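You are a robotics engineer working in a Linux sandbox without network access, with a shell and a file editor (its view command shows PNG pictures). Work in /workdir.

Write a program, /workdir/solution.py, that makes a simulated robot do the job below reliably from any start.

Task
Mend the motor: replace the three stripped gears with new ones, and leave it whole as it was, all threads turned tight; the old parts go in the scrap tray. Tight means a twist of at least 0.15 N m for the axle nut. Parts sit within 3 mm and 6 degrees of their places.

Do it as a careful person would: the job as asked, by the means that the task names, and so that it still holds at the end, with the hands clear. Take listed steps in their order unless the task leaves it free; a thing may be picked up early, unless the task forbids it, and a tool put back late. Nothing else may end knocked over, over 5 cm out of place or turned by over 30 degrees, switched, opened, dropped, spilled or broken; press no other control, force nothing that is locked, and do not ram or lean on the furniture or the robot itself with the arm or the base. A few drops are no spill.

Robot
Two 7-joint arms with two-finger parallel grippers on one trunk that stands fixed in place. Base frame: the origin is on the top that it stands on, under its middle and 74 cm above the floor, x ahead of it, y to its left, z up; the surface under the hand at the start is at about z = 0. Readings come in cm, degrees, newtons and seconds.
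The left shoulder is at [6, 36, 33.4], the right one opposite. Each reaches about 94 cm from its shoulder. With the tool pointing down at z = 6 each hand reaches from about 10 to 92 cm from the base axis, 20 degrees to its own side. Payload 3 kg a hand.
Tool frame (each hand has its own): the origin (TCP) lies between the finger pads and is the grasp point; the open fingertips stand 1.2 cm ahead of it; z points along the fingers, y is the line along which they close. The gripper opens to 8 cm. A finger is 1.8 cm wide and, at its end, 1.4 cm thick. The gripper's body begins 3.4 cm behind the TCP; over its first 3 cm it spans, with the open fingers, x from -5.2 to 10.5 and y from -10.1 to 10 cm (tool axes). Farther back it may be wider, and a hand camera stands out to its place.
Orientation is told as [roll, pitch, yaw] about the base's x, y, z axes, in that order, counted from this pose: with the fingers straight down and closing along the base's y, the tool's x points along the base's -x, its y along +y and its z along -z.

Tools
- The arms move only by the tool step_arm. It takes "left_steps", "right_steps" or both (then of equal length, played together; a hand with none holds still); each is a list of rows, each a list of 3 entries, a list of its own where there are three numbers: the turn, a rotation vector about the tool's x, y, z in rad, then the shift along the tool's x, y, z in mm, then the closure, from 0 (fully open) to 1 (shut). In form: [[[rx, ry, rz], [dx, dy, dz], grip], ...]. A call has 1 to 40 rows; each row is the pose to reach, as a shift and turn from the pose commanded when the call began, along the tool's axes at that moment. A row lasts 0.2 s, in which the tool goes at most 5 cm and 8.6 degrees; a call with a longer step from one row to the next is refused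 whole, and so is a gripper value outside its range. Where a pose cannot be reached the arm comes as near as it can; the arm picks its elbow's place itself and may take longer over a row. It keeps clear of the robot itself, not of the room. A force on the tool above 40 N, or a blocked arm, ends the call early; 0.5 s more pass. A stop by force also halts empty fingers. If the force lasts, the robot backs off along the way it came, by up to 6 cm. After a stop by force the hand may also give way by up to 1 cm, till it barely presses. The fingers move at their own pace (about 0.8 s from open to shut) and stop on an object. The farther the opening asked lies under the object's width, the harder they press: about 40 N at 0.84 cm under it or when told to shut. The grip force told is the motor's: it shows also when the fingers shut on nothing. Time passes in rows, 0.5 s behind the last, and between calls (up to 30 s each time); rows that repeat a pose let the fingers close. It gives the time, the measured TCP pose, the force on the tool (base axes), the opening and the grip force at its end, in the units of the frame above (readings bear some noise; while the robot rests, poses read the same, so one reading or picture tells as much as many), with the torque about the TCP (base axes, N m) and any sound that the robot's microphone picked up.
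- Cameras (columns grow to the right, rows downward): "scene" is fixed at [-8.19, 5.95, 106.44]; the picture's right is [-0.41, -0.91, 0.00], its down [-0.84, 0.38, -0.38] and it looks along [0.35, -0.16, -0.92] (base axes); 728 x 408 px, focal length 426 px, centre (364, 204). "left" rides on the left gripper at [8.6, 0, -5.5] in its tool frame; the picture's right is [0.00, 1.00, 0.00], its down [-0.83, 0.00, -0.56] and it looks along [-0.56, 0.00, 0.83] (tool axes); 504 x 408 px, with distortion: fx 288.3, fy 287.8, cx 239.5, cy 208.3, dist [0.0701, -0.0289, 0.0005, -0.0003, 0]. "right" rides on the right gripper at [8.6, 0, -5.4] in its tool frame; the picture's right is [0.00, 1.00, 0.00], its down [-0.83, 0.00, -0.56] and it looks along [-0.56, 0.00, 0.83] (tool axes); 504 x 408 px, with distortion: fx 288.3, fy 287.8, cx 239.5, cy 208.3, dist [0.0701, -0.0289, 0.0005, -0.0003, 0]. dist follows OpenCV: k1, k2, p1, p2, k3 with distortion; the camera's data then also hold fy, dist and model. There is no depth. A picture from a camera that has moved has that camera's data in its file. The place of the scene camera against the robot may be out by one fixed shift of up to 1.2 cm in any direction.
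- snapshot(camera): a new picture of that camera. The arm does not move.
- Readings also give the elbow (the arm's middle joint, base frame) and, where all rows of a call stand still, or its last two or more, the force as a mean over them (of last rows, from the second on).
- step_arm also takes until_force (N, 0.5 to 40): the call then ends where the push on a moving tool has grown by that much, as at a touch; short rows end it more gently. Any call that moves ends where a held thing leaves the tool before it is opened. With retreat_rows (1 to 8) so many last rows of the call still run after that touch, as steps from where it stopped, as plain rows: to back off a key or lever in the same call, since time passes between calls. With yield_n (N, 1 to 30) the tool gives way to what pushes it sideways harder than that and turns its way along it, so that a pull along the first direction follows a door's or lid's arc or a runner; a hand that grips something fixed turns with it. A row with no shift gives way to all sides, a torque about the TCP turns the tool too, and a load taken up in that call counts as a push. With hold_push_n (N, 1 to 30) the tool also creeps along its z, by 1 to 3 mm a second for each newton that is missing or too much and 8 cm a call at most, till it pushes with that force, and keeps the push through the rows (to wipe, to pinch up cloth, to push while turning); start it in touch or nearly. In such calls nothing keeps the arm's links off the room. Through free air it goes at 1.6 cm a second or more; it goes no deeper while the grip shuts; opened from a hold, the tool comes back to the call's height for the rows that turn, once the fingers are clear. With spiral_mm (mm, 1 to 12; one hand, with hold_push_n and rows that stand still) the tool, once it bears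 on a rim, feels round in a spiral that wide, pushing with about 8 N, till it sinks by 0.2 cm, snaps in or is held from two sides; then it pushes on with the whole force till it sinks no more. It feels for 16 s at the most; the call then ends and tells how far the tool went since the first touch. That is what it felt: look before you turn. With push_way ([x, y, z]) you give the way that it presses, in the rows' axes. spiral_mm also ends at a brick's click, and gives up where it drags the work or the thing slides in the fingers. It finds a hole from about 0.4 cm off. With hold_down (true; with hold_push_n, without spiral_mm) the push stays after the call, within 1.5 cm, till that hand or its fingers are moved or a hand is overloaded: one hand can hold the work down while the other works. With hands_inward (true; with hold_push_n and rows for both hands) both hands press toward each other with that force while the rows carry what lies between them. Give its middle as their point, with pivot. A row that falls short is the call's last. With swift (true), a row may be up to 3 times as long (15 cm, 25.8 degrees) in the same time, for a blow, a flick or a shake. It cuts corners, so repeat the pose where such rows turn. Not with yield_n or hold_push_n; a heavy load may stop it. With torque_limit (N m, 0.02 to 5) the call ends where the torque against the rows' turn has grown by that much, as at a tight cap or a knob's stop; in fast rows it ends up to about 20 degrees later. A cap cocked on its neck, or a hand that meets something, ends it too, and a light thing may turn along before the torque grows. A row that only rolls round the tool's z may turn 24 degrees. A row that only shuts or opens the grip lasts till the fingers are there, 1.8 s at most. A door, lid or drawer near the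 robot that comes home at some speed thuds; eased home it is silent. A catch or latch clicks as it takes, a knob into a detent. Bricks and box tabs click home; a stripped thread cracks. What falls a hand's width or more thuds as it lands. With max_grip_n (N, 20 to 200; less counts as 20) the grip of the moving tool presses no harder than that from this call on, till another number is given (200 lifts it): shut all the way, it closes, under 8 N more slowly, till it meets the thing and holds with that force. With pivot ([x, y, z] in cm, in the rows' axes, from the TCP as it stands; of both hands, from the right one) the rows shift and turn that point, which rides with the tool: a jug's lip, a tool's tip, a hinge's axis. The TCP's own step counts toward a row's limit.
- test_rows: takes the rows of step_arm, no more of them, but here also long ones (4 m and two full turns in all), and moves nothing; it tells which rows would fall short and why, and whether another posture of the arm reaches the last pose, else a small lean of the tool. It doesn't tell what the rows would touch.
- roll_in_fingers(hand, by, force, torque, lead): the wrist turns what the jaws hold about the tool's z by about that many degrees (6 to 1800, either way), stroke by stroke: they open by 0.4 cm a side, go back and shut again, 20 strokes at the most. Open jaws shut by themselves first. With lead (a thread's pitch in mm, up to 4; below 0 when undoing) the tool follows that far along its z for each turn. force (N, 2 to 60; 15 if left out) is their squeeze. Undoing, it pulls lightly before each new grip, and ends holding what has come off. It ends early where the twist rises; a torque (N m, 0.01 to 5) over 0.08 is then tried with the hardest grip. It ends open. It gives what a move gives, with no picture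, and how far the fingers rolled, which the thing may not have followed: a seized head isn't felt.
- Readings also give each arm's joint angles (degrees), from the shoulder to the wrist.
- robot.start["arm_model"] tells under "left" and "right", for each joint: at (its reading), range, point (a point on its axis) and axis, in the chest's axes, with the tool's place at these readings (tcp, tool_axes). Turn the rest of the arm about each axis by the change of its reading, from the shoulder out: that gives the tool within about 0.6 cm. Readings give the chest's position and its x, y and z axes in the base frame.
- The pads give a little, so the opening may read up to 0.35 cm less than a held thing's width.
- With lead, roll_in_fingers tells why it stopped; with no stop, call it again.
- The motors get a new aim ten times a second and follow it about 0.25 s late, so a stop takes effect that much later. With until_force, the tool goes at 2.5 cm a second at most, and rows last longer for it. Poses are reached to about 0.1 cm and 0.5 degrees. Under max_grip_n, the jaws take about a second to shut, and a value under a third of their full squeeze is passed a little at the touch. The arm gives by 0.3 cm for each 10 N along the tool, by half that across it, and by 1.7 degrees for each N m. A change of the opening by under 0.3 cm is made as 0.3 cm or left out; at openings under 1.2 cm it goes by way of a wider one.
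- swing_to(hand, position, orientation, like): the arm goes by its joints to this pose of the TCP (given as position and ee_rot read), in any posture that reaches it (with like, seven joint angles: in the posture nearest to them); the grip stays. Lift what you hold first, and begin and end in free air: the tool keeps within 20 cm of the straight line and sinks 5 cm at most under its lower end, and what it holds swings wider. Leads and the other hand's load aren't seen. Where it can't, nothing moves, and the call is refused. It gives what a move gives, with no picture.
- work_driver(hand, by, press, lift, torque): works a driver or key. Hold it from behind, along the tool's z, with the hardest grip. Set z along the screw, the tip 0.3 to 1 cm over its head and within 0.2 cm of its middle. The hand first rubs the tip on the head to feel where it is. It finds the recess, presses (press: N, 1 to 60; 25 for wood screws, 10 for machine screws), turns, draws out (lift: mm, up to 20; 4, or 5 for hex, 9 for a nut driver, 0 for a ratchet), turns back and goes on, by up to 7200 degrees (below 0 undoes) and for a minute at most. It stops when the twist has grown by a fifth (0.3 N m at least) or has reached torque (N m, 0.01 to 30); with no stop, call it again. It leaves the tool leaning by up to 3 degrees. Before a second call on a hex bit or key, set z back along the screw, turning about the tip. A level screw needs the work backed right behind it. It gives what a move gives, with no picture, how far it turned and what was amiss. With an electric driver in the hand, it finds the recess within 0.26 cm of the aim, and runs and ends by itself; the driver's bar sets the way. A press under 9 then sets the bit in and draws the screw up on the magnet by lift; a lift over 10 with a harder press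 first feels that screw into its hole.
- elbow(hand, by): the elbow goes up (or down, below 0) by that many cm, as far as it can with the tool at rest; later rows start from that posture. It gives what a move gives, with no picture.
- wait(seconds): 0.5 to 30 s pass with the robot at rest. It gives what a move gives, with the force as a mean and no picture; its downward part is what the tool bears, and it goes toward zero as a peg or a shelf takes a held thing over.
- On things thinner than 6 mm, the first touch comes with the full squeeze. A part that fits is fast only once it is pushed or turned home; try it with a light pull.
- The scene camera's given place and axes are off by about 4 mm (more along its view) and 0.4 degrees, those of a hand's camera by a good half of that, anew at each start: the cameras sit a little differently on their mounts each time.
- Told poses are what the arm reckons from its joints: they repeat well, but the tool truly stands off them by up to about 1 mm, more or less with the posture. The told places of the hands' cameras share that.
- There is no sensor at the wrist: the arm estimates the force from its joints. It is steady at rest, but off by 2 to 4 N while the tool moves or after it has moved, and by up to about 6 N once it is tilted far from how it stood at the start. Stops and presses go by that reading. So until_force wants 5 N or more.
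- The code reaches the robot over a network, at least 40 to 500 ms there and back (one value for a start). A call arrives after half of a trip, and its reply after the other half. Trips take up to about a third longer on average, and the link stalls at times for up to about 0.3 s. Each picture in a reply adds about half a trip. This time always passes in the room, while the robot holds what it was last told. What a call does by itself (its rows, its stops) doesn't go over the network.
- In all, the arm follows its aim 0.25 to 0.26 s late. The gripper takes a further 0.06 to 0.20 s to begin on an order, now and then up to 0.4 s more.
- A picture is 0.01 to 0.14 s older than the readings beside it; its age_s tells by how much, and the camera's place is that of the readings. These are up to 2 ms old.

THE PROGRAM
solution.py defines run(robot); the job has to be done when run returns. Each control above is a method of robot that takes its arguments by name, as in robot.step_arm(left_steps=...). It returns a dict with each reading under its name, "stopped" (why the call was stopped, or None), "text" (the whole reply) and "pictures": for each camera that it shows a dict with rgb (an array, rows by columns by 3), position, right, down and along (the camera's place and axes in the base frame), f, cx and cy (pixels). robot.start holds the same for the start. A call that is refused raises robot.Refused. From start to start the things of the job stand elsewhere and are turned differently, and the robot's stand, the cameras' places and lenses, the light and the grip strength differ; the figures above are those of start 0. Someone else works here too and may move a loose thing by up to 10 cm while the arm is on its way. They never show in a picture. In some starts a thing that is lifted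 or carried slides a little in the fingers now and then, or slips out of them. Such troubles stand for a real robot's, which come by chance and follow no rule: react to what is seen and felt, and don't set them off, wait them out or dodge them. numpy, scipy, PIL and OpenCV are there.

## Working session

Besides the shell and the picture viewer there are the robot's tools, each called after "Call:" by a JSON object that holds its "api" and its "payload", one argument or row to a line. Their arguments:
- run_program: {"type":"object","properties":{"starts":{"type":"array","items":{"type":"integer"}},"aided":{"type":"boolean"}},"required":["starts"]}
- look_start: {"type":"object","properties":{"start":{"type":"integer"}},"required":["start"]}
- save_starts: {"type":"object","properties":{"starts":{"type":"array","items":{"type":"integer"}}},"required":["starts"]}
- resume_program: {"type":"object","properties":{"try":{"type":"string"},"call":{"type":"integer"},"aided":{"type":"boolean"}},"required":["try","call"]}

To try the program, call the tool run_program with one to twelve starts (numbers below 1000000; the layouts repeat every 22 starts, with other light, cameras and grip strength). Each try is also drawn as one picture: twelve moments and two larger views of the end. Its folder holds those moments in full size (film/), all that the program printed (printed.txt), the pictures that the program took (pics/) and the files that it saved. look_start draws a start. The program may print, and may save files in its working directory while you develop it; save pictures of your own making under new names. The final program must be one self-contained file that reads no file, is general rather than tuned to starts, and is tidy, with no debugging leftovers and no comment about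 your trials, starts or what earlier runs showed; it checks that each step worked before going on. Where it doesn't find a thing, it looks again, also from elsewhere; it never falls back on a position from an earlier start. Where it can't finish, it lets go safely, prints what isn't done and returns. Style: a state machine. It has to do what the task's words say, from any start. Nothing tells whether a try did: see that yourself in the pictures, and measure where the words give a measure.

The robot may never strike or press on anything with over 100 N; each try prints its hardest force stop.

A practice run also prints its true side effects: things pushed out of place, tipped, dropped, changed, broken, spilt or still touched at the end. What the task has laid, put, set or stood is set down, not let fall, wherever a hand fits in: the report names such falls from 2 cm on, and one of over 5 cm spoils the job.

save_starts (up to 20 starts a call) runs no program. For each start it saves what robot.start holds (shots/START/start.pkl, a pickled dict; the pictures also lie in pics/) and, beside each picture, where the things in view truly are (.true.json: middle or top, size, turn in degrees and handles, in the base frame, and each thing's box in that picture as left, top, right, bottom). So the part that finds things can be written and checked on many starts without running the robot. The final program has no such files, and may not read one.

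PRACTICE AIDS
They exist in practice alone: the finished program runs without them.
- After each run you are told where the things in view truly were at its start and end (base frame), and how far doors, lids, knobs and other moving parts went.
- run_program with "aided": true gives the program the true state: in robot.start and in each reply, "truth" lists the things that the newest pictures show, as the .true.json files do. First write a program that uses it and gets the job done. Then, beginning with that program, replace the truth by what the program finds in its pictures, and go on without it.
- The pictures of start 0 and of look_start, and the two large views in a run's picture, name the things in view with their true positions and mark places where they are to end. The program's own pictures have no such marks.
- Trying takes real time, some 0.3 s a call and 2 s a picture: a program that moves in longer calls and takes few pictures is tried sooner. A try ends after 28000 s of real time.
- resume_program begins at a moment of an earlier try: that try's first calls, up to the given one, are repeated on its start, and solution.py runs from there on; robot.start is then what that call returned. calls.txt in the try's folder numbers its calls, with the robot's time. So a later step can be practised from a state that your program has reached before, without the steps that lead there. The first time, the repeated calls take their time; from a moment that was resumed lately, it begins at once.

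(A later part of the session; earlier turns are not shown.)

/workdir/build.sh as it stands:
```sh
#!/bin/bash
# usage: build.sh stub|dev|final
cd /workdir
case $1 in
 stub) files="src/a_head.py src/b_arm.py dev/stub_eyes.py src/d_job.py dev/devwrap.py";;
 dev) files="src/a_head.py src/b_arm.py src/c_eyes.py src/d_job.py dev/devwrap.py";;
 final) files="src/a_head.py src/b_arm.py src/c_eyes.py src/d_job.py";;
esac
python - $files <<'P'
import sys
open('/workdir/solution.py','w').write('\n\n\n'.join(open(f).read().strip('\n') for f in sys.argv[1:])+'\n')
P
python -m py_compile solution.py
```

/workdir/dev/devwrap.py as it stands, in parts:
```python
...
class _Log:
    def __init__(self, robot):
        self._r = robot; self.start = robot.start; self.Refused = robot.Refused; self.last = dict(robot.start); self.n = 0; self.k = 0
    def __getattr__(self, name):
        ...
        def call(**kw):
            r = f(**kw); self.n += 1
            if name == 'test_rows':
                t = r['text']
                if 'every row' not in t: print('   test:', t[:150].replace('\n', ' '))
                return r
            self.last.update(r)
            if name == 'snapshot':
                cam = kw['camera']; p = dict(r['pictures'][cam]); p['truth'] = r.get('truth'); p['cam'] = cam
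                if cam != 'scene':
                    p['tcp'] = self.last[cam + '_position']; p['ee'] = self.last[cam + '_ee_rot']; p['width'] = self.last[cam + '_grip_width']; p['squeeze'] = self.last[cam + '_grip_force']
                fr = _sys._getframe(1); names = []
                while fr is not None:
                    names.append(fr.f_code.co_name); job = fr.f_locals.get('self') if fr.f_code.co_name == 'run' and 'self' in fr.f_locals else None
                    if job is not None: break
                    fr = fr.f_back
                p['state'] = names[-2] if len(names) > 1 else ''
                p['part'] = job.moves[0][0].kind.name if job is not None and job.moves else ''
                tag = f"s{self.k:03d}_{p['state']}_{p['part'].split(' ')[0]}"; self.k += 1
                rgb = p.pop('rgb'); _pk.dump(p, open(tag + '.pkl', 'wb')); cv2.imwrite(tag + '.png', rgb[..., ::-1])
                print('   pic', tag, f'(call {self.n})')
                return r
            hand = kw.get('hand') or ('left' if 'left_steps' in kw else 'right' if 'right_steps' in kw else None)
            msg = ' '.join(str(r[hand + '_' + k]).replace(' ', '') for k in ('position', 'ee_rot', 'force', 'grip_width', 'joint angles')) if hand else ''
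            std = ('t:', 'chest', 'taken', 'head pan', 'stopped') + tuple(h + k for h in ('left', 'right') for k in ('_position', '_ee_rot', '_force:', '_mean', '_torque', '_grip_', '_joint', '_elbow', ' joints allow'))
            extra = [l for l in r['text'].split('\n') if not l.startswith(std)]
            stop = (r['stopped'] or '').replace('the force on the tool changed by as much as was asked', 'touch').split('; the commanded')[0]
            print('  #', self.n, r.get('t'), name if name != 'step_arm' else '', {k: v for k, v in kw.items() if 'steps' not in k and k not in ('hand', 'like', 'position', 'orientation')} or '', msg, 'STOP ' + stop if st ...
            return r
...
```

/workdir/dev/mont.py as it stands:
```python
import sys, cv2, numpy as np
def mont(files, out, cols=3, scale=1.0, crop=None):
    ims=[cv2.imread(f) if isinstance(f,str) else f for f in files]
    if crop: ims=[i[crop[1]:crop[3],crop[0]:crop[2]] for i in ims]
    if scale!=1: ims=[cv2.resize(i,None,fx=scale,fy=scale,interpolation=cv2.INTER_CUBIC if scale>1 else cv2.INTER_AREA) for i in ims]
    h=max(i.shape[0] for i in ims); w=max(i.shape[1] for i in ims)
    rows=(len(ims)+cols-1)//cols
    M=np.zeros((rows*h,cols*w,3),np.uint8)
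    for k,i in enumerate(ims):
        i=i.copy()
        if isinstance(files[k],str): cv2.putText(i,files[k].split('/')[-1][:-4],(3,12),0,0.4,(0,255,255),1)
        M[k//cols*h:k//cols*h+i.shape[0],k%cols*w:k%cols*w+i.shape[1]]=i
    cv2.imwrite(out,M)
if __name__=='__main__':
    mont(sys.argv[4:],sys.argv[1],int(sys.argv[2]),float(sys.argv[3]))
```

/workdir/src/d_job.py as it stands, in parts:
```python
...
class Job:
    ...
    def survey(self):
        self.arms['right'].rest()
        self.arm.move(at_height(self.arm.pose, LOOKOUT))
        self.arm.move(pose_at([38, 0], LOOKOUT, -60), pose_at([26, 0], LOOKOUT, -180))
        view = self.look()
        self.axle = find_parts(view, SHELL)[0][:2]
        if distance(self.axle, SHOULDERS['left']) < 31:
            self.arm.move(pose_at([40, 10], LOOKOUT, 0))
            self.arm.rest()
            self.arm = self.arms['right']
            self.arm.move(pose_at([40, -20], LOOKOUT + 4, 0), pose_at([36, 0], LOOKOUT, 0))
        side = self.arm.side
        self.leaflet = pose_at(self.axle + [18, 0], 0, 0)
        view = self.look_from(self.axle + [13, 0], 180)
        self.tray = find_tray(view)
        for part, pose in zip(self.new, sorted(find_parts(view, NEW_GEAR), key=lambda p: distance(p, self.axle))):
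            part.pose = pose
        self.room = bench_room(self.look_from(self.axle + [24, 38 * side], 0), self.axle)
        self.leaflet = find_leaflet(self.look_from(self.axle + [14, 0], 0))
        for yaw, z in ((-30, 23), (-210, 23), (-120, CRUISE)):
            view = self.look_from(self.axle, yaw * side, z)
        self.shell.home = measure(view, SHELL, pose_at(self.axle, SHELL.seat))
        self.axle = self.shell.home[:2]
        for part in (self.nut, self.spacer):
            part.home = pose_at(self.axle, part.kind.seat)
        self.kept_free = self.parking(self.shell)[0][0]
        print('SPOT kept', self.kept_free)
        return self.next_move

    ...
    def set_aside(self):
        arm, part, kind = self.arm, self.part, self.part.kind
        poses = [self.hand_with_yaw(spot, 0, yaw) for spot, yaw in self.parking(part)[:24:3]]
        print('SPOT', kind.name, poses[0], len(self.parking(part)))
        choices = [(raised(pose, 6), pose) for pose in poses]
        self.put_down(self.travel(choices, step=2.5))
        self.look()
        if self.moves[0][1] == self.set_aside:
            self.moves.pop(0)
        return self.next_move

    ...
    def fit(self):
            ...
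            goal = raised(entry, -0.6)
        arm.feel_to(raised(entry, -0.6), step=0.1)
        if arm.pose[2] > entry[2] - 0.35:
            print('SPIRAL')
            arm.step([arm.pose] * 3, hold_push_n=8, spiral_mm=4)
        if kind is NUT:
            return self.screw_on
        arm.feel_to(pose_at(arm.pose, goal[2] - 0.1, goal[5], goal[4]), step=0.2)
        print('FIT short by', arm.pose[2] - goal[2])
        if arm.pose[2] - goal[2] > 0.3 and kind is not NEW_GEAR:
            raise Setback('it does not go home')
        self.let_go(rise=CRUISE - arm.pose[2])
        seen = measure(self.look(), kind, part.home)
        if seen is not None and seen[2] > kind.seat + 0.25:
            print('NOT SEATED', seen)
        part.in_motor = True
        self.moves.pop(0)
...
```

Call:
{"api": "run_program", "payload": {
  "starts": [100,101,102,103,104,105,106,107,108,109,120,118],
  "aided": true
}}

```text
start 100: the program ran to its end; ended at 46 s after 26 calls; force stops 0; side effects: none; picture: runs/022_start100/film.png
truly, at the start (base frame, cm): planet gear middle [25.3, -13.2, 2.9], turned -115.0 degrees; planet gear middle [22.1, -20.0, 2.9], turned -84.0 degrees; planet gear middle [18.9, -26.7, 2.9], turned -53.0 degrees; hub shell middle [15.0, 2.0, 9.0], turned -90.0 degrees; axle nut middle [15.0, 2.0, 14.9], turned -90.0 degrees; mot scrap top [22.1, 25.6, 0.4], turned -116.0 degrees; hub motor leaflet middle [45.1, 2.6, 13.3], turned -93.0 degrees; white lead middle [45.9, -46.0, 0.3]; yellow lead middle [38.2, -47.6, 0.3]
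truly, at the end (base frame, cm): planet gear middle [25.3, -13.2, 2.9], turned -115.0 degrees; planet gear middle [22.1, -20.0, 2.9], turned -84.0 degrees; planet gear middle [18.9, -26.7, 2.9], turned -53.0 degrees; hub shell middle [15.0, 2.0, 9.0], turned -90.0 degrees; axle spacer middle [15.0, 2.0, 13.6], turned -90.0 degrees; axle nut middle [15.0, 2.0, 14.9], turned -90.0 degrees; mot scrap top [22.1, 25.6, 0.4], turned -116.0 degrees; hub motor core middle [15.0, 2.0, 8.0], turned -90.0 degrees; gear board middle [22.1, -20.0, 1.5], turned -115.0 degrees; scrap tray middle [22.1, 25.6, 1.5], turned -116.0 degrees; hub motor leaflet middle [45.1, 2.6, 13.3], turned -93.0 degrees
SPOT kept [44. 34.]
real seconds 53

start 101: the program ran to its end; ended at 39 s after 26 calls; force stops 0; side effects: none; picture: runs/022_start101/film.png
truly, at the start (base frame, cm): planet gear middle [27.0, -25.3, 2.9], turned -108.0 degrees; planet gear middle [24.7, -32.5, 2.9], turned -77.0 degrees; planet gear middle [22.3, -39.6, 2.9], turned -46.0 degrees; hub shell middle [15.0, -8.0, 9.0], turned -90.0 degrees; axle spacer middle [15.0, -8.0, 13.6], turned -90.0 degrees; axle nut middle [15.0, -8.0, 14.9], turned -90.0 degrees; mot scrap top [20.0, 13.9, 0.4], turned -104.0 degrees; hub motor leaflet middle [44.7, -7.0, 13.3], turned -86.0 degrees; gear board middle [24.7, -32.5, 1.5], turned -108.0 degrees; yellow lead middle [38.2, -57.6, 0.3]; green lead middle [30.3, -57.5, 0.3]; white lead middle [45.9, -56.0, 0.3]
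truly, at the end (base frame, cm): planet gear middle [27.0, -25.3, 2.9], turned -108.0 degrees; planet gear middle [24.7, -32.5, 2.9], turned -77.0 degrees; planet gear middle [22.3, -39.6, 2.9], turned -46.0 degrees; hub shell middle [15.0, -8.0, 9.0], turned -90.0 degrees; axle spacer middle [15.0, -8.0, 13.6], turned -90.0 degrees; axle nut middle [15.0, -8.0, 14.9], turned -90.0 degrees; mot scrap top [20.0, 13.9, 0.4], turned -104.0 degrees; hub motor core middle [15.0, -8.0, 8.0], turned -90.0 degrees; scrap tray middle [20.0, 13.9, 1.5], turned -104.0 degrees; hub motor leaflet middle [44.7, -7.0, 13.3], turned -86.0 degrees; gear board middle [24.7, -32.5, 1.5], turned -108.0 degrees
SPOT kept [44. 24.]
real seconds 48

start 102: the program ran to its end; ended at 38 s after 26 calls; force stops 0; side effects: none; picture: runs/022_start102/film.png
truly, at the start (base frame, cm): planet gear middle [26.3, -21.5, 2.9], turned -103.0 degrees; planet gear middle [24.6, -28.8, 2.9], turned -72.0 degrees; planet gear middle [22.9, -36.1, 2.9], turned -41.0 degrees; hub shell middle [15.0, -8.0, 9.0], turned -90.0 degrees; axle spacer middle [15.0, -8.0, 13.6], turned -90.0 degrees; axle nut middle [15.0, -8.0, 14.9], turned -90.0 degrees; hub motor leaflet middle [43.8, -4.6, 13.3], turned -89.0 degrees; white lead middle [45.9, -56.0, 0.3]; yellow lead middle [38.2, -57.6, 0.3]; green lead middle [30.3, -57.5, 0.3]; white plug middle [43.9, -65.6, 0.6], turned 0.0 degrees; white plug middle [47.9, -65.6, 0.6], turned 0.0 degrees; yellow plug middle [40.1, -67.1, 0.6], turned 0.0 degrees; yellow plug middle [36.1, -67.1, 0.6], turned 0.0 degrees; blue lead middle [22.6, -57.6, 0.3]
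truly, at the end (base frame, cm): planet gear middle [26.3, -21.5, 2.9], turned -103.0 degrees; planet gear middle [24.6, -28.8, 2.9], turned -72.0 degrees; planet gear middle [22.9, -36.1, 2.9], turned -41.0 degrees; hub shell middle [15.0, -8.0, 9.0], turned -90.0 degrees; axle spacer middle [15.0, -8.0, 13.6], turned -90.0 degrees; axle nut middle [15.0, -8.0, 14.9], turned -90.0 degrees; mot scrap top [22.8, 16.9, 0.4], turned -92.0 degrees; hub motor core middle [15.0, -8.0, 8.0], turned -90.0 degrees; gear board middle [24.6, -28.8, 1.5], turned -103.0 degrees; hub motor leaflet middle [43.8, -4.6, 13.3], turned -89.0 degrees; scrap tray middle [22.8, 16.9, 1.5], turned -92.0 degrees
SPOT kept [54. 28.]
real seconds 39

start 103: the program ran to its end; ended at 47 s after 26 calls; force stops 0; side effects: none; picture: runs/022_start103/film.png
truly, at the start (base frame, cm): planet gear middle [23.2, -14.5, 2.9], turned -88.0 degrees; planet gear middle [23.5, -22.0, 2.9], turned -57.0 degrees; planet gear middle [23.7, -29.5, 2.9], turned -26.0 degrees; hub shell middle [15.0, 2.0, 9.0], turned -90.0 degrees; axle nut middle [15.0, 2.0, 14.9], turned -90.0 degrees; mot scrap top [23.5, 27.6, 0.4], turned -98.0 degrees; hub motor leaflet middle [44.0, 3.9, 13.3], turned -87.0 degrees
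truly, at the end (base frame, cm): planet gear middle [23.2, -14.5, 2.9], turned -88.0 degrees; planet gear middle [23.5, -22.0, 2.9], turned -57.0 degrees; planet gear middle [23.7, -29.5, 2.9], turned -26.0 degrees; hub shell middle [15.0, 2.0, 9.0], turned -90.0 degrees; axle spacer middle [15.0, 2.0, 13.6], turned -90.0 degrees; axle nut middle [15.0, 2.0, 14.9], turned -90.0 degrees; mot scrap top [23.5, 27.6, 0.4], turned -98.0 degrees; hub motor core middle [15.0, 2.0, 8.0], turned -90.0 degrees; hub motor leaflet middle [44.0, 3.9, 13.3], turned -87.0 degrees; gear board middle [23.5, -22.0, 1.5], turned -88.0 degrees; scrap tray middle [23.5, 27.6, 1.5], turned -98.0 degrees
SPOT kept [50. 36.]
real seconds 44

start 104: the program ran to its end; ended at 37 s after 26 calls; force stops 0; side effects: none; picture: runs/022_start104/film.png
truly, at the start (base frame, cm): planet gear middle [23.4, -20.8, 2.9], turned -97.0 degrees; planet gear middle [22.4, -28.3, 2.9], turned -66.0 degrees; planet gear middle [21.5, -35.7, 2.9], turned -35.0 degrees; hub shell middle [15.0, -8.0, 9.0], turned -90.0 degrees; axle nut middle [15.0, -8.0, 14.9], turned -90.0 degrees; mot scrap top [21.7, 16.3, 0.4], turned -70.0 degrees; hub motor leaflet middle [45.3, -7.9, 13.3], turned -86.0 degrees
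truly, at the end (base frame, cm): planet gear middle [23.4, -20.8, 2.9], turned -97.0 degrees; planet gear middle [22.4, -28.3, 2.9], turned -66.0 degrees; planet gear middle [21.5, -35.7, 2.9], turned -35.0 degrees; hub shell middle [15.0, -8.0, 9.0], turned -90.0 degrees; axle spacer middle [15.0, -8.0, 13.6], turned -90.0 degrees; axle nut middle [15.0, -8.0, 14.9], turned -90.0 degrees; hub motor core middle [15.0, -8.0, 8.0], turned -90.0 degrees; gear board middle [22.4, -28.2, 1.5], turned -97.0 degrees; scrap tray middle [21.7, 16.3, 1.5], turned -70.0 degrees; hub motor leaflet middle [45.3, -7.9, 13.3], turned -86.0 degrees
SPOT kept [44. 24.]
real seconds 52

start 105: the program ran to its end; ended at 42 s after 26 calls; force stops 0; side effects: none; picture: runs/022_start105/film.png
truly, at the start (base frame, cm): planet gear middle [22.8, -24.4, 2.9], turned -84.0 degrees; planet gear middle [23.6, -31.8, 2.9], turned -53.0 degrees; planet gear middle [24.4, -39.3, 2.9], turned -22.0 degrees; hub shell middle [15.0, -8.0, 9.0], turned -90.0 degrees; axle nut middle [15.0, -8.0, 14.9], turned -90.0 degrees; mot scrap top [18.6, 15.3, 0.4], turned -96.0 degrees; hub motor leaflet middle [45.2, -6.9, 13.3], turned -87.0 degrees; white lead middle [45.9, -56.0, 0.3]; yellow lead middle [38.2, -57.6, 0.3]; white plug middle [43.9, -65.6, 0.6], turned 0.0 degrees; white plug middle [47.9, -65.6, 0.6], turned 0.0 degrees; green lead middle [30.3, -57.5, 0.3]; yellow plug middle [40.1, -67.1, 0.6], turned 0.0 degrees; yellow plug middle [36.1, -67.1, 0.6], turned 0.0 degrees; green plug middle [32.3, -67.1, 0.6], turned 0.0 degrees; blue lead middle [22.6, -57.6, 0.3]
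truly, at the end (base frame, cm): planet gear middle [22.8, -24.4, 2.9], turned -84.0 degrees; planet gear middle [23.6, -31.8, 2.9], turned -53.0 degrees; planet gear middle [24.4, -39.3, 2.9], turned -22.0 degrees; hub shell middle [15.0, -8.0, 9.0], turned -90.0 degrees; axle spacer middle [15.0, -8.0, 13.6], turned -90.0 degrees; axle nut middle [15.0, -8.0, 14.9], turned -90.0 degrees; hub motor core middle [15.0, -8.0, 8.0], turned -90.0 degrees; scrap tray middle [18.6, 15.3, 1.5], turned -96.0 degrees; gear board middle [23.6, -31.8, 1.5], turned -84.0 degrees; hub motor leaflet middle [45.2, -6.9, 13.3], turned -87.0 degrees
SPOT kept [44. 24.]
real seconds 50

start 106: the program ran to its end; ended at 44 s after 26 calls; force stops 0; side effects: none; picture: runs/022_start106/film.png
truly, at the start (base frame, cm): planet gear middle [25.7, -24.9, 2.9], turned -90.0 degrees; planet gear middle [25.6, -32.4, 2.9], turned -59.0 degrees; planet gear middle [25.6, -39.9, 2.9], turned -28.0 degrees; hub shell middle [15.0, -8.0, 9.0], turned -90.0 degrees; axle nut middle [15.0, -8.0, 14.9], turned -90.0 degrees; mot scrap top [24.2, 14.8, 0.4], turned -80.0 degrees; hub motor leaflet middle [44.5, -5.8, 13.3], turned -87.0 degrees; yellow lead middle [38.2, -57.6, 0.3]; white lead middle [45.9, -56.0, 0.3]; green lead middle [30.3, -57.5, 0.3]
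truly, at the end (base frame, cm): planet gear middle [25.7, -24.9, 2.9], turned -90.0 degrees; planet gear middle [25.6, -32.4, 2.9], turned -59.0 degrees; planet gear middle [25.6, -39.9, 2.9], turned -28.0 degrees; hub shell middle [15.0, -8.0, 9.0], turned -90.0 degrees; axle spacer middle [15.0, -8.0, 13.6], turned -90.0 degrees; axle nut middle [15.0, -8.0, 14.9], turned -90.0 degrees; hub motor core middle [15.0, -8.0, 8.0], turned -90.0 degrees; hub motor leaflet middle [44.5, -5.8, 13.3], turned -87.0 degrees; scrap tray middle [24.2, 14.8, 1.5], turned -80.0 degrees; gear board middle [25.6, -32.4, 1.5], turned -90.0 degrees
SPOT kept [50. 26.]
real seconds 57

start 107: the program ran to its end; ended at 42 s after 26 calls; force stops 0; side effects: none; picture: runs/022_start107/film.png
truly, at the start (base frame, cm): planet gear middle [25.0, -22.9, 2.9], turned -88.0 degrees; planet gear middle [25.2, -30.4, 2.9], turned -57.0 degrees; planet gear middle [25.4, -37.9, 2.9], turned -26.0 degrees; hub shell middle [15.0, -8.0, 9.0], turned -90.0 degrees; axle nut middle [15.0, -8.0, 14.9], turned -90.0 degrees; mot scrap top [19.4, 16.0, 0.4], turned -109.0 degrees; hub motor leaflet middle [45.3, -7.0, 13.3], turned -96.0 degrees; white lead middle [45.9, -56.0, 0.3]; yellow lead middle [38.2, -57.6, 0.3]; green lead middle [30.3, -57.5, 0.3]; gear board middle [25.2, -30.4, 1.5], turned -88.0 degrees; white plug middle [43.9, -65.6, 0.6], turned 0.0 degrees; white plug middle [47.9, -65.6, 0.6], turned 0.0 degrees; yellow plug middle [40.1, -67.1, 0.6], turned 0.0 degrees; blue lead middle [22.6, -57.6, 0.3]; yellow plug middle [36.1, -67.1, 0.6], turned 0.0 degrees
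truly, at the end (base frame, cm): planet gear middle [25.0, -22.9, 2.9], turned -88.0 degrees; planet gear middle [25.2, -30.4, 2.9], turned -57.0 degrees; planet gear middle [25.4, -37.9, 2.9], turned -26.0 degrees; hub shell middle [15.0, -8.0, 9.0], turned -90.0 degrees; axle spacer middle [15.0, -8.0, 13.6], turned -90.0 degrees; axle nut middle [15.0, -8.0, 14.9], turned -90.0 degrees; hub motor core middle [15.0, -8.0, 8.0], turned -90.0 degrees; scrap tray middle [19.4, 16.0, 1.5], turned -109.0 degrees; gear board middle [25.2, -30.4, 1.5], turned -88.0 degrees; hub motor leaflet middle [45.3, -7.0, 13.3], turned -96.0 degrees
SPOT kept [52. 26.]
real seconds 41

start 108: the program ran to its end; ended at 50 s after 26 calls; force stops 0; side effects: none; picture: runs/022_start108/film.png
truly, at the start (base frame, cm): planet gear middle [22.2, -13.9, 2.9], turned -98.0 degrees; planet gear middle [21.3, -21.3, 2.9], turned -67.0 degrees; planet gear middle [20.3, -28.8, 2.9], turned -36.0 degrees; hub shell middle [15.0, 2.0, 9.0], turned -90.0 degrees; axle nut middle [15.0, 2.0, 14.9], turned -90.0 degrees; mot scrap top [24.0, 25.9, 0.4], turned -94.0 degrees; hub motor leaflet middle [42.8, 4.1, 13.3], turned -90.0 degrees; white lead middle [45.9, -46.0, 0.3]
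truly, at the end (base frame, cm): planet gear middle [22.2, -13.9, 2.9], turned -98.0 degrees; planet gear middle [21.3, -21.3, 2.9], turned -67.0 degrees; planet gear middle [20.3, -28.8, 2.9], turned -36.0 degrees; hub shell middle [15.0, 2.0, 9.0], turned -90.0 degrees; axle spacer middle [15.0, 2.0, 13.6], turned -90.0 degrees; axle nut middle [15.0, 2.0, 14.9], turned -90.0 degrees; hub motor core middle [15.0, 2.0, 8.0], turned -90.0 degrees; hub motor leaflet middle [42.8, 4.1, 13.3], turned -90.0 degrees; gear board middle [21.3, -21.3, 1.5], turned -98.0 degrees; scrap tray middle [24.0, 25.9, 1.5], turned -94.0 degrees
SPOT kept [50. 36.]
real seconds 56

start 109: the program ran to its end; ended at 47 s after 26 calls; force stops 0; side effects: none; picture: runs/022_start109/film.png
truly, at the start (base frame, cm): planet gear middle [23.9, -21.7, 2.9], turned -76.0 degrees; planet gear middle [25.6, -28.9, 2.9], turned -45.0 degrees; planet gear middle [27.4, -36.2, 2.9], turned -14.0 degrees; hub shell middle [15.0, -8.0, 9.0], turned -90.0 degrees; axle spacer middle [15.0, -8.0, 13.6], turned -90.0 degrees; axle nut middle [15.0, -8.0, 14.9], turned -90.0 degrees; hub motor leaflet middle [43.9, -4.6, 13.3], turned -89.0 degrees; yellow lead middle [38.2, -57.6, 0.3]; green lead middle [30.3, -57.5, 0.3]; white lead middle [45.9, -56.0, 0.3]; yellow plug middle [36.1, -67.1, 0.6], turned 0.0 degrees; yellow plug middle [40.1, -67.1, 0.6], turned 0.0 degrees; white plug middle [43.9, -65.6, 0.6], turned 0.0 degrees; green plug middle [32.3, -67.1, 0.6], turned 0.0 degrees; blue lead middle [22.6, -57.6, 0.3]; green plug middle [28.3, -67.1, 0.6], turned 0.0 degrees
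truly, at the end (base frame, cm): planet gear middle [23.9, -21.7, 2.9], turned -76.0 degrees; planet gear middle [25.6, -28.9, 2.9], turned -45.0 degrees; planet gear middle [27.4, -36.2, 2.9], turned -14.0 degrees; hub shell middle [15.0, -8.0, 9.0], turned -90.0 degrees; axle spacer middle [15.0, -8.0, 13.6], turned -90.0 degrees; axle nut middle [15.0, -8.0, 14.9], turned -90.0 degrees; hub motor core middle [15.0, -8.0, 8.0], turned -90.0 degrees; gear board middle [25.6, -28.9, 1.5], turned -76.0 degrees; scrap tray middle [24.0, 13.7, 1.5], turned -80.0 degrees; hub motor leaflet middle [43.9, -4.6, 13.3], turned -89.0 degrees
SPOT kept [54. 28.]
real seconds 60

start 120: the program ran to its end; ended at 67 s after 32 calls; force stops 0; side effects: none; picture: runs/022_start120/film.png
truly, at the start (base frame, cm): planet gear middle [20.5, -3.2, 2.9], turned -80.0 degrees; planet gear middle [21.8, -10.6, 2.9], turned -49.0 degrees; planet gear middle [23.2, -18.0, 2.9], turned -18.0 degrees; hub shell middle [15.0, 12.0, 9.0], turned -90.0 degrees; axle nut middle [15.0, 12.0, 14.9], turned -90.0 degrees; mot scrap top [25.0, 32.9, 0.4], turned -92.0 degrees; hub motor leaflet middle [43.3, 12.2, 13.3], turned -90.0 degrees; yellow t-shirt middle [33.1, 64.1, 3.5], its own corners (two of the hem, then the upper outer ends) [[27.1, 61.7, 0.1], [32.2, 66.4, 0.1], [43.9, 63.1, 0.1], [35.5, 60.3, 0.1]], the middle of its top edge [34.7, 61.9, 7.6], 17% lying open
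truly, at the end (base frame, cm): planet gear middle [20.5, -3.2, 2.9], turned -80.0 degrees; planet gear middle [21.8, -10.6, 2.9], turned -49.0 degrees; planet gear middle [23.2, -18.0, 2.9], turned -18.0 degrees; hub shell middle [15.0, 12.0, 9.0], turned -90.0 degrees; axle spacer middle [15.0, 12.0, 13.6], turned -90.0 degrees; axle nut middle [15.0, 12.0, 14.9], turned -90.0 degrees; mot scrap top [25.0, 32.9, 0.4], turned -92.0 degrees; hub motor core middle [15.0, 12.0, 8.0], turned -90.0 degrees; hub motor leaflet middle [43.3, 12.2, 13.3], turned -90.0 degrees; scrap tray middle [25.0, 32.9, 1.5], turned -92.0 degrees; gear board middle [21.8, -10.6, 1.5], turned -80.0 degrees
SPOT kept [ 56. -20.]
real seconds 59

start 118: the program ran to its end; ended at 41 s after 26 calls; force stops 0; side effects: none; picture: runs/022_start118/film.png
truly, at the start (base frame, cm): planet gear middle [22.4, -14.7, 2.9], turned -88.0 degrees; planet gear middle [22.7, -22.2, 2.9], turned -57.0 degrees; planet gear middle [23.0, -29.7, 2.9], turned -26.0 degrees; hub shell middle [15.0, 2.0, 9.0], turned -90.0 degrees; axle nut middle [15.0, 2.0, 14.9], turned -90.0 degrees; mot scrap top [24.4, 27.1, 0.4], turned -101.0 degrees; hub motor leaflet middle [45.4, 4.9, 13.3], turned -91.0 degrees
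truly, at the end (base frame, cm): planet gear middle [22.4, -14.7, 2.9], turned -88.0 degrees; planet gear middle [22.7, -22.2, 2.9], turned -57.0 degrees; planet gear middle [23.0, -29.7, 2.9], turned -26.0 degrees; hub shell middle [15.0, 2.0, 9.0], turned -90.0 degrees; axle spacer middle [15.0, 2.0, 13.6], turned -90.0 degrees; axle nut middle [15.0, 2.0, 14.9], turned -90.0 degrees; mot scrap top [24.4, 27.1, 0.4], turned -101.0 degrees; hub motor core middle [15.0, 2.0, 8.0], turned -90.0 degrees; gear board middle [22.7, -22.2, 1.5], turned -88.0 degrees; hub motor leaflet middle [45.4, 4.9, 13.3], turned -91.0 degrees; scrap tray middle [24.4, 27.1, 1.5], turned -101.0 degrees
SPOT kept [54. 38.]
real seconds 55
```

```bash
cd /workdir; ./build.sh stub; python dev/mont.py v/a.png 6 0.66 runs/022_start10[0-5]/s00[1-6]*.png
```

```text
(no output)
```

View /workdir/v/a.png

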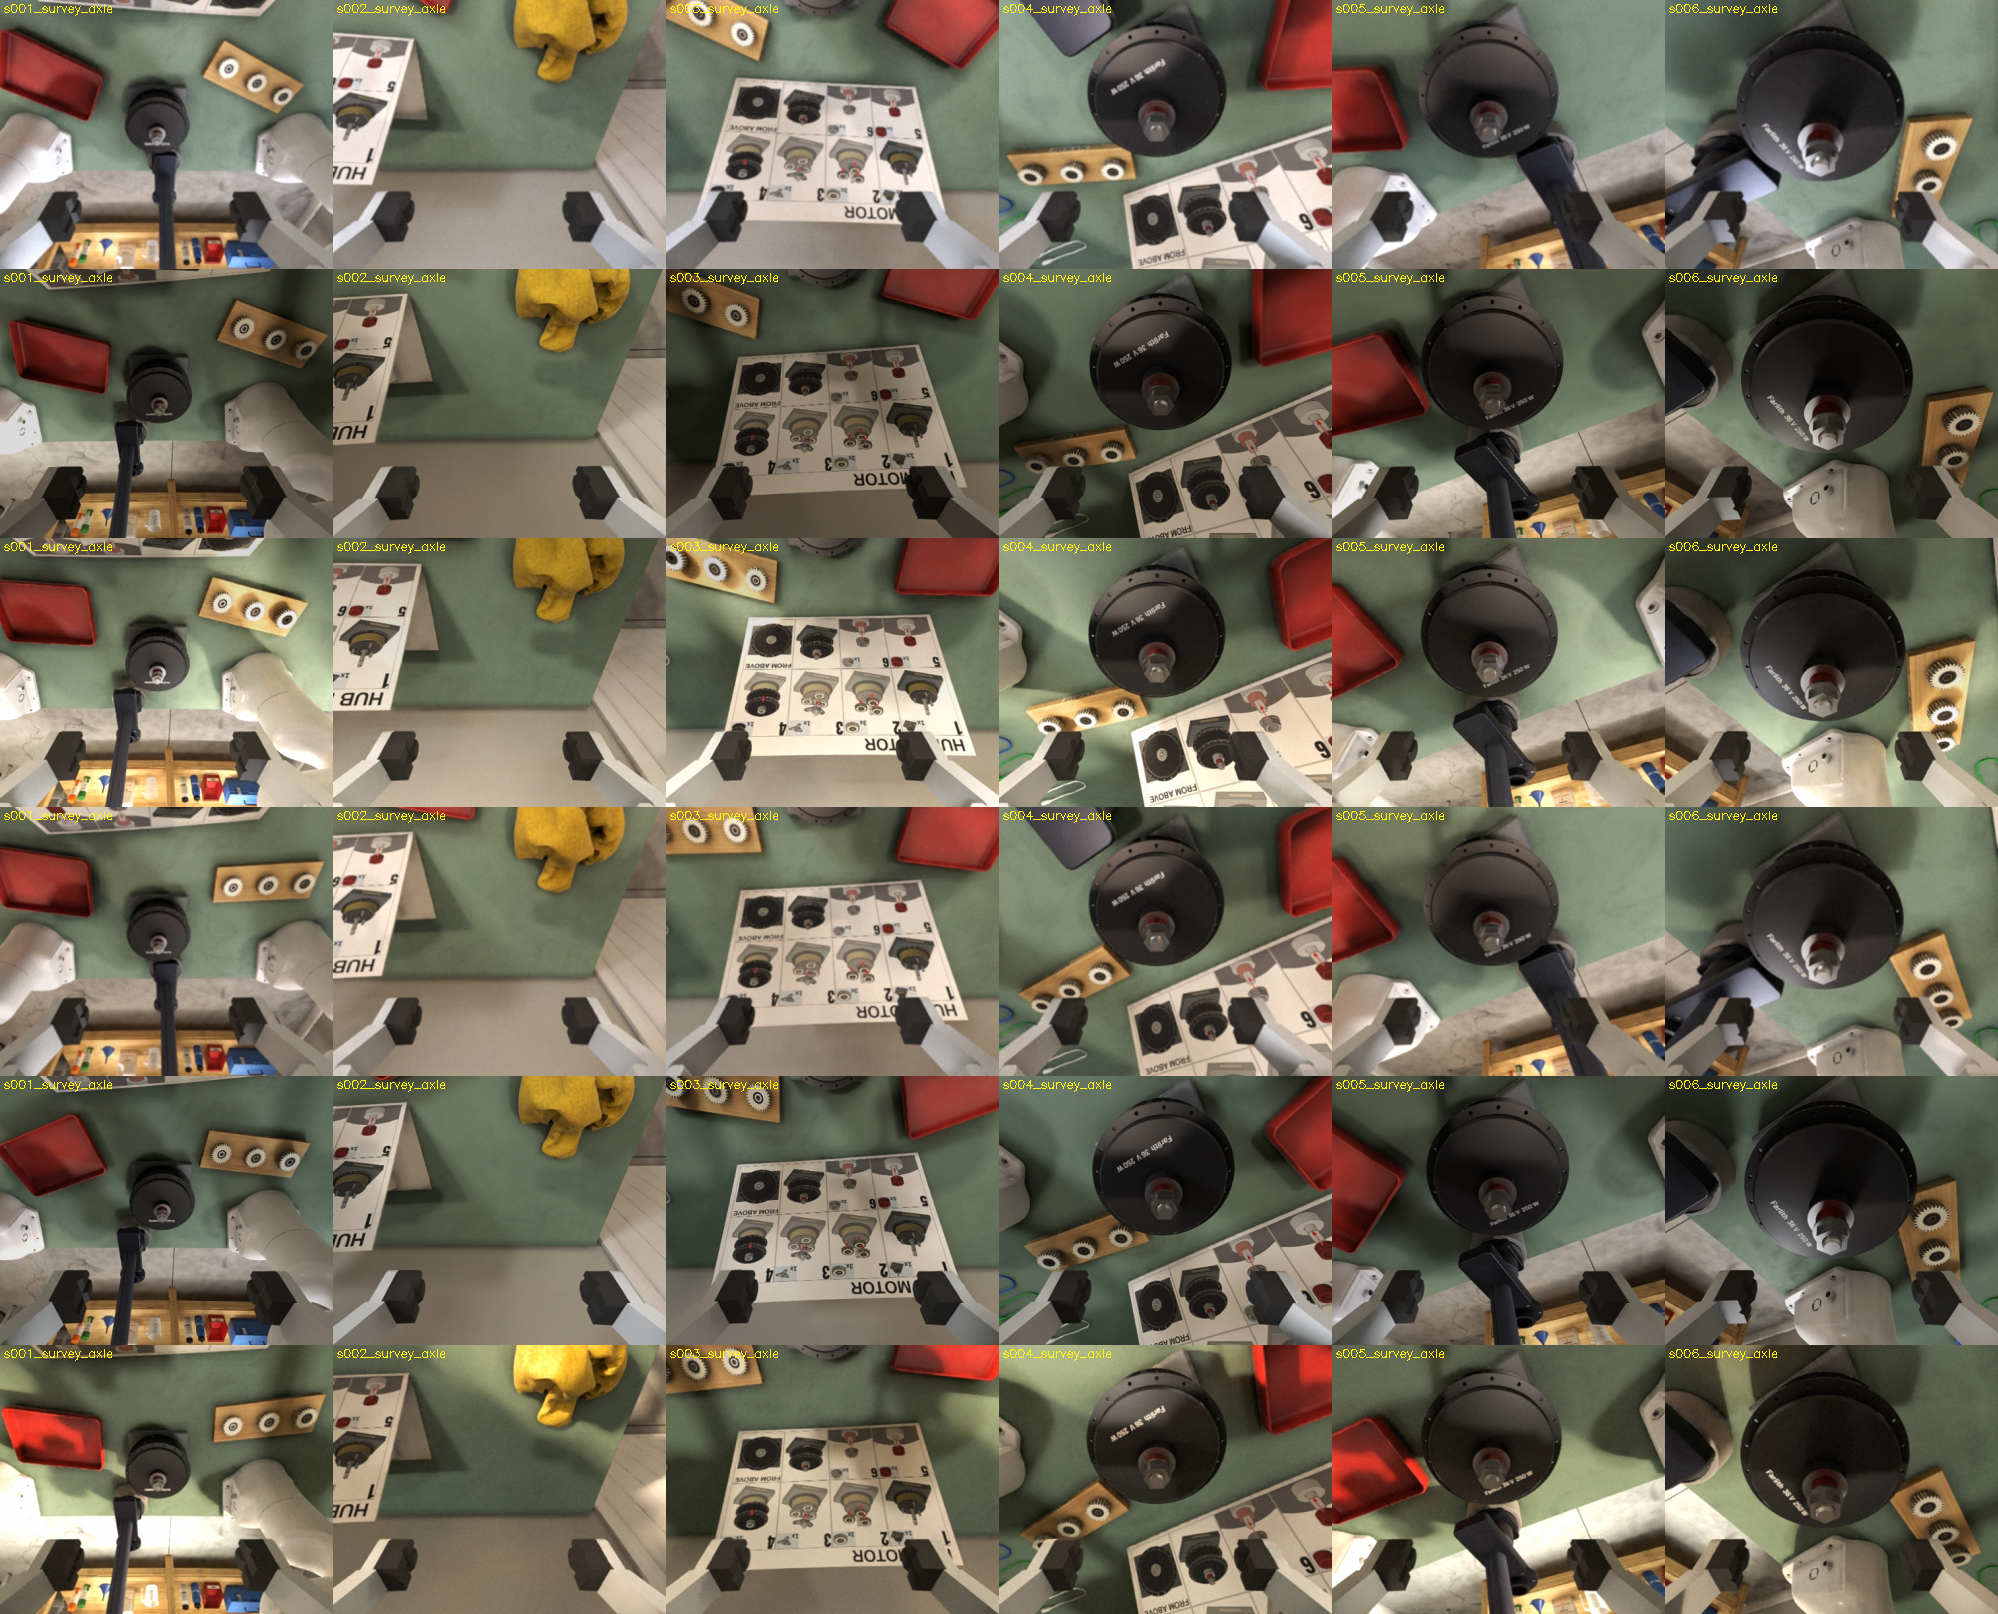

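```bash
cd /workdir && sed -i "s/print('  #', self.n, r.get('t'),/print('  #', self.n, r.get('t'), f'r{_tm.time() - self.t0:.0f}',/; s/self.n = 0; self.k = 0/self.n = 0; self.k = 0; self.t0 = _tm.time()/" dev/devwrap.py && sed -i "s/print('SPOT', kind.name, poses\[0\], len(self.parking(part)))/print('  . SPOT', kind.name, poses[:1])/; s/print('SPOT kept'/print('  . SPOT kept'/; s/print('FIT short by', arm/print('  . FIT short by', arm/" src/d_job.py && ./build.sh stub && python dev/mock.py 0 | tail -12
```

```text
real seconds 6
axle nut [  15.    -8.    14.3   -0.     0.  -120. ]
axle spacer [ 15.   -8.   12.9   0.    0.  -90. ]
hub shell [ 15.   -8.    4.9   0.    0.  -90. ]
retaining plate [  15.    -8.     9.5    0.     0.  -179.9]
stripped gear [  24.7   12.5   -0.1    0.     0.  -120. ]
stripped gear [ 24.9  24.    0.8   0.    0.  -64.1]
stripped gear [ 23.   18.9   0.8   0.    0.  -90. ]
planet gear [ 11.6  -8.    8.2   0.    0.  -46.7]
planet gear [ 16.7 -10.9   8.2   0.    0.    6.7]
planet gear [ 16.7  -5.1   8.2   0.    0.  153.3]
```

Call:
{"api": "run_program", "payload": {
  "starts": [100,101,120,107],
  "aided": true
}}

```text
start 100: the program ran to its end; ended at 381 s after 116 calls; force stops 0; side effects: mot worn0 is still touched; picture: runs/023_start100/film.png
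truly, at the start (base frame, cm): planet gear middle [25.3, -13.2, 2.9], turned -115.0 degrees; planet gear middle [22.1, -20.0, 2.9], turned -84.0 degrees; planet gear middle [18.9, -26.7, 2.9], turned -53.0 degrees; hub shell middle [15.0, 2.0, 9.0], turned -90.0 degrees; axle nut middle [15.0, 2.0, 14.9], turned -90.0 degrees; mot scrap top [22.1, 25.6, 0.4], turned -116.0 degrees; hub motor leaflet middle [45.1, 2.6, 13.3], turned -93.0 degrees; white lead middle [45.9, -46.0, 0.3]; yellow lead middle [38.2, -47.6, 0.3]
truly, at the end (base frame, cm): planet gear middle [25.3, -13.2, 2.9], turned -115.0 degrees; planet gear middle [22.1, -20.0, 2.9], turned -84.0 degrees; planet gear middle [18.9, -26.7, 2.9], turned -53.0 degrees; retaining plate middle [51.3, 47.4, 0.7], turned -45.0 degrees; hub shell middle [44.0, 34.0, 4.0], turned -18.0 degrees; axle spacer middle [54.0, 40.1, 0.7], turned -55.0 degrees; axle nut middle [56.0, 34.0, 0.6], turned 118.0 degrees; stripped gear middle [11.6, 2.0, 18.0], turned 180.0 degrees; stripped gear middle [16.7, -0.9, 8.9], turned -60.0 degrees; stripped gear middle [16.7, 4.9, 8.9], turned 60.0 degrees; mot scrap top [22.1, 25.6, 0.4], turned -116.0 degrees; hub motor core middle [15.0, 2.0, 8.0], turned -90.0 degrees; gear board middle [22.1, -20.0, 1.5], turned -115.0 degrees; scrap tray middle [22.1, 25.6, 1.5], turned -116.0 degrees; hub motor leaflet middle [47.4, 1.1, 13.3], turned -99.0 degrees
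    ~~~~~~~~~~~~~~^^
  File "solution.py", line 348, in run
    state = state()
  File "solution.py", line 637, in scrap
    spots = [self.tray[:2] + a * heading(self.tray[5]) + b * heading(self.tray[5] + 90)
             ~~~~~~~~~^^^^
TypeError: 'NoneType' object is not subscriptable
real seconds 410

start 101: the program ran to its end; ended at 313 s after 179 calls; force stops 0; side effects: mot spacer is still touched; picture: runs/023_start101/film.png
truly, at the start (base frame, cm): planet gear middle [27.0, -25.3, 2.9], turned -108.0 degrees; planet gear middle [24.7, -32.5, 2.9], turned -77.0 degrees; planet gear middle [22.3, -39.6, 2.9], turned -46.0 degrees; hub shell middle [15.0, -8.0, 9.0], turned -90.0 degrees; axle spacer middle [15.0, -8.0, 13.6], turned -90.0 degrees; axle nut middle [15.0, -8.0, 14.9], turned -90.0 degrees; mot scrap top [20.0, 13.9, 0.4], turned -104.0 degrees; hub motor leaflet middle [44.7, -7.0, 13.3], turned -86.0 degrees; gear board middle [24.7, -32.5, 1.5], turned -108.0 degrees; yellow lead middle [38.2, -57.6, 0.3]; green lead middle [30.3, -57.5, 0.3]; white lead middle [45.9, -56.0, 0.3]
truly, at the end (base frame, cm): planet gear middle [27.0, -25.3, 2.9], turned -108.0 degrees; planet gear middle [24.7, -32.5, 2.9], turned -77.0 degrees; planet gear middle [22.3, -39.6, 2.9], turned -46.0 degrees; hub shell middle [15.0, -8.0, 9.0], turned -90.0 degrees; axle spacer middle [56.3, 47.3, 18.5], turned -55.0 degrees; axle nut middle [56.1, 26.0, 0.6], turned -26.0 degrees; mot scrap top [20.0, 13.9, 0.4], turned -104.0 degrees; yellow t-shirt middle [33.1, 44.1, 3.5], its own corners (two of the hem, then the upper outer ends) [[27.1, 41.7, 0.1], [32.2, 46.4, 0.1], [43.9, 43.1, 0.1], [35.5, 40.3, 0.1]], the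 middle of its top edge [34.7, 41.9, 7.6], 17% lying open
set_aside: the part has left the fingers
FOUND [ 56.3   47.4    0.05 180.     0.   -55.  ]
set_aside: no way leads there
set_aside: no way leads there
set_aside: no way leads there
set_aside: no way leads there
real seconds 403

start 120: the program ran to its end; ended at 764 s after 371 calls; force stops 0; side effects: none; picture: runs/023_start120/film.png
truly, at the start (base frame, cm): planet gear middle [20.5, -3.2, 2.9], turned -80.0 degrees; planet gear middle [21.8, -10.6, 2.9], turned -49.0 degrees; planet gear middle [23.2, -18.0, 2.9], turned -18.0 degrees; hub shell middle [15.0, 12.0, 9.0], turned -90.0 degrees; axle nut middle [15.0, 12.0, 14.9], turned -90.0 degrees; mot scrap top [25.0, 32.9, 0.4], turned -92.0 degrees; hub motor leaflet middle [43.3, 12.2, 13.3], turned -90.0 degrees; yellow t-shirt middle [33.1, 64.1, 3.5], its own corners (two of the hem, then the upper outer ends) [[27.1, 61.7, 0.1], [32.2, 66.4, 0.1], [43.9, 63.1, 0.1], [35.5, 60.3, 0.1]], the middle of its top edge [34.7, 61.9, 7.6], 17% lying open
truly, at the end (base frame, cm): planet gear middle [11.6, 12.0, 8.9], turned -20.0 degrees; planet gear middle [16.7, 9.1, 8.9], turned 153.0 degrees; planet gear middle [16.7, 14.9, 8.9], turned -8.0 degrees; hub shell middle [15.0, 12.0, 9.0], turned -90.0 degrees; axle spacer middle [15.0, 12.0, 13.7], turned -105.0 degrees; axle nut middle [45.3, -12.8, 0.6], turned 40.0 degrees; stripped gear middle [25.2, 37.3, 1.0], turned 135.0 degrees; stripped gear middle [28.0, 30.6, 1.0], turned -25.0 degrees; stripped gear middle [24.7, 26.3, 1.0], turned 90.0 degrees; mot scrap top [25.0, 32.9, 0.4], turned -92.0 degrees; hub motor leaflet middle [43.3, 12.2, 13.3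], turned -90.0 degrees; hub motor core middle [15.0, 12.0, 8.0], turned -90.0 degrees; scrap tray middle [25.0, 32.9, 1.5], turned -92.0 degrees
SPIRAL
set_aside: no way leads there
lift: stopped in row 2 (right hand): the arm was blocked; the commanded pose is now the measured one
MOVED [ 45.3 -12.8   0.    0.    0.   40. ]
reach_for_loose_part: no way leads there
FOUND [ 45.3 -12.8   0.    0.    0.   40. ]
reach_for_loose_part: no way leads there
real seconds 850

start 107: the program ran to its end; ended at 376 s after 114 calls; force stops 0; side effects: mot worn0 is still touched; picture: runs/023_start107/film.png
truly, at the start (base frame, cm): planet gear middle [25.0, -22.9, 2.9], turned -88.0 degrees; planet gear middle [25.2, -30.4, 2.9], turned -57.0 degrees; planet gear middle [25.4, -37.9, 2.9], turned -26.0 degrees; hub shell middle [15.0, -8.0, 9.0], turned -90.0 degrees; axle nut middle [15.0, -8.0, 14.9], turned -90.0 degrees; mot scrap top [19.4, 16.0, 0.4], turned -109.0 degrees; hub motor leaflet middle [45.3, -7.0, 13.3], turned -96.0 degrees; white lead middle [45.9, -56.0, 0.3]; yellow lead middle [38.2, -57.6, 0.3]; green lead middle [30.3, -57.5, 0.3]; gear board middle [25.2, -30.4, 1.5], turned -88.0 degrees; white plug middle [43.9, -65.6, 0.6], turned 0.0 degrees; white plug middle [47.9, -65.6, 0.6], turned 0.0 degrees; yellow plug middle [40.1, -67.1, 0.6], turned 0.0 degrees; blue lead middle [22.6, -57.6, 0.3]; yellow plug middle [36.1, -67.1, 0.6], turned 0.0 degrees
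truly, at the end (base frame, cm): planet gear middle [25.0, -22.9, 2.9], turned -88.0 degrees; planet gear middle [25.2, -30.4, 2.9], turned -57.0 degrees; planet gear middle [25.4, -37.9, 2.9], turned -26.0 degrees; retaining plate middle [59.6, 37.1, 0.7], turned -28.0 degrees; hub shell middle [52.0, 26.0, 4.0], turned -27.0 degrees; axle nut middle [50.1, 37.9, 0.6], turned 33.0 degrees; stripped gear middle [11.6, -8.0, 18.0], turned 180.0 degrees; stripped gear middle [16.7, -10.9, 8.9], turned -60.0 degrees; stripped gear middle [16.7, -5.1, 8.9], turned 60.0 degrees; mot scrap top [19.4, 16.0, 0.4], turned -109.0 degrees; hub motor core middle [15.0, -8.0, 8.0], turned -90.0 degrees; scrap tray middle [19.4, 16.0, 1.5], turned -109.0 degrees; gear board middle [25.2, -30.4, 1.5], turned -88.0 degrees; hub motor leaflet middle [45.3, -7.0, 13.3], turned -96.0 degrees
    ~~~~~~~~~~~~~~^^
  File "solution.py", line 348, in run
    state = state()
  File "solution.py", line 637, in scrap
    spots = [self.tray[:2] + a * heading(self.tray[5]) + b * heading(self.tray[5] + 90)
             ~~~~~~~~~^^^^
TypeError: 'NoneType' object is not subscriptable
real seconds 411
```

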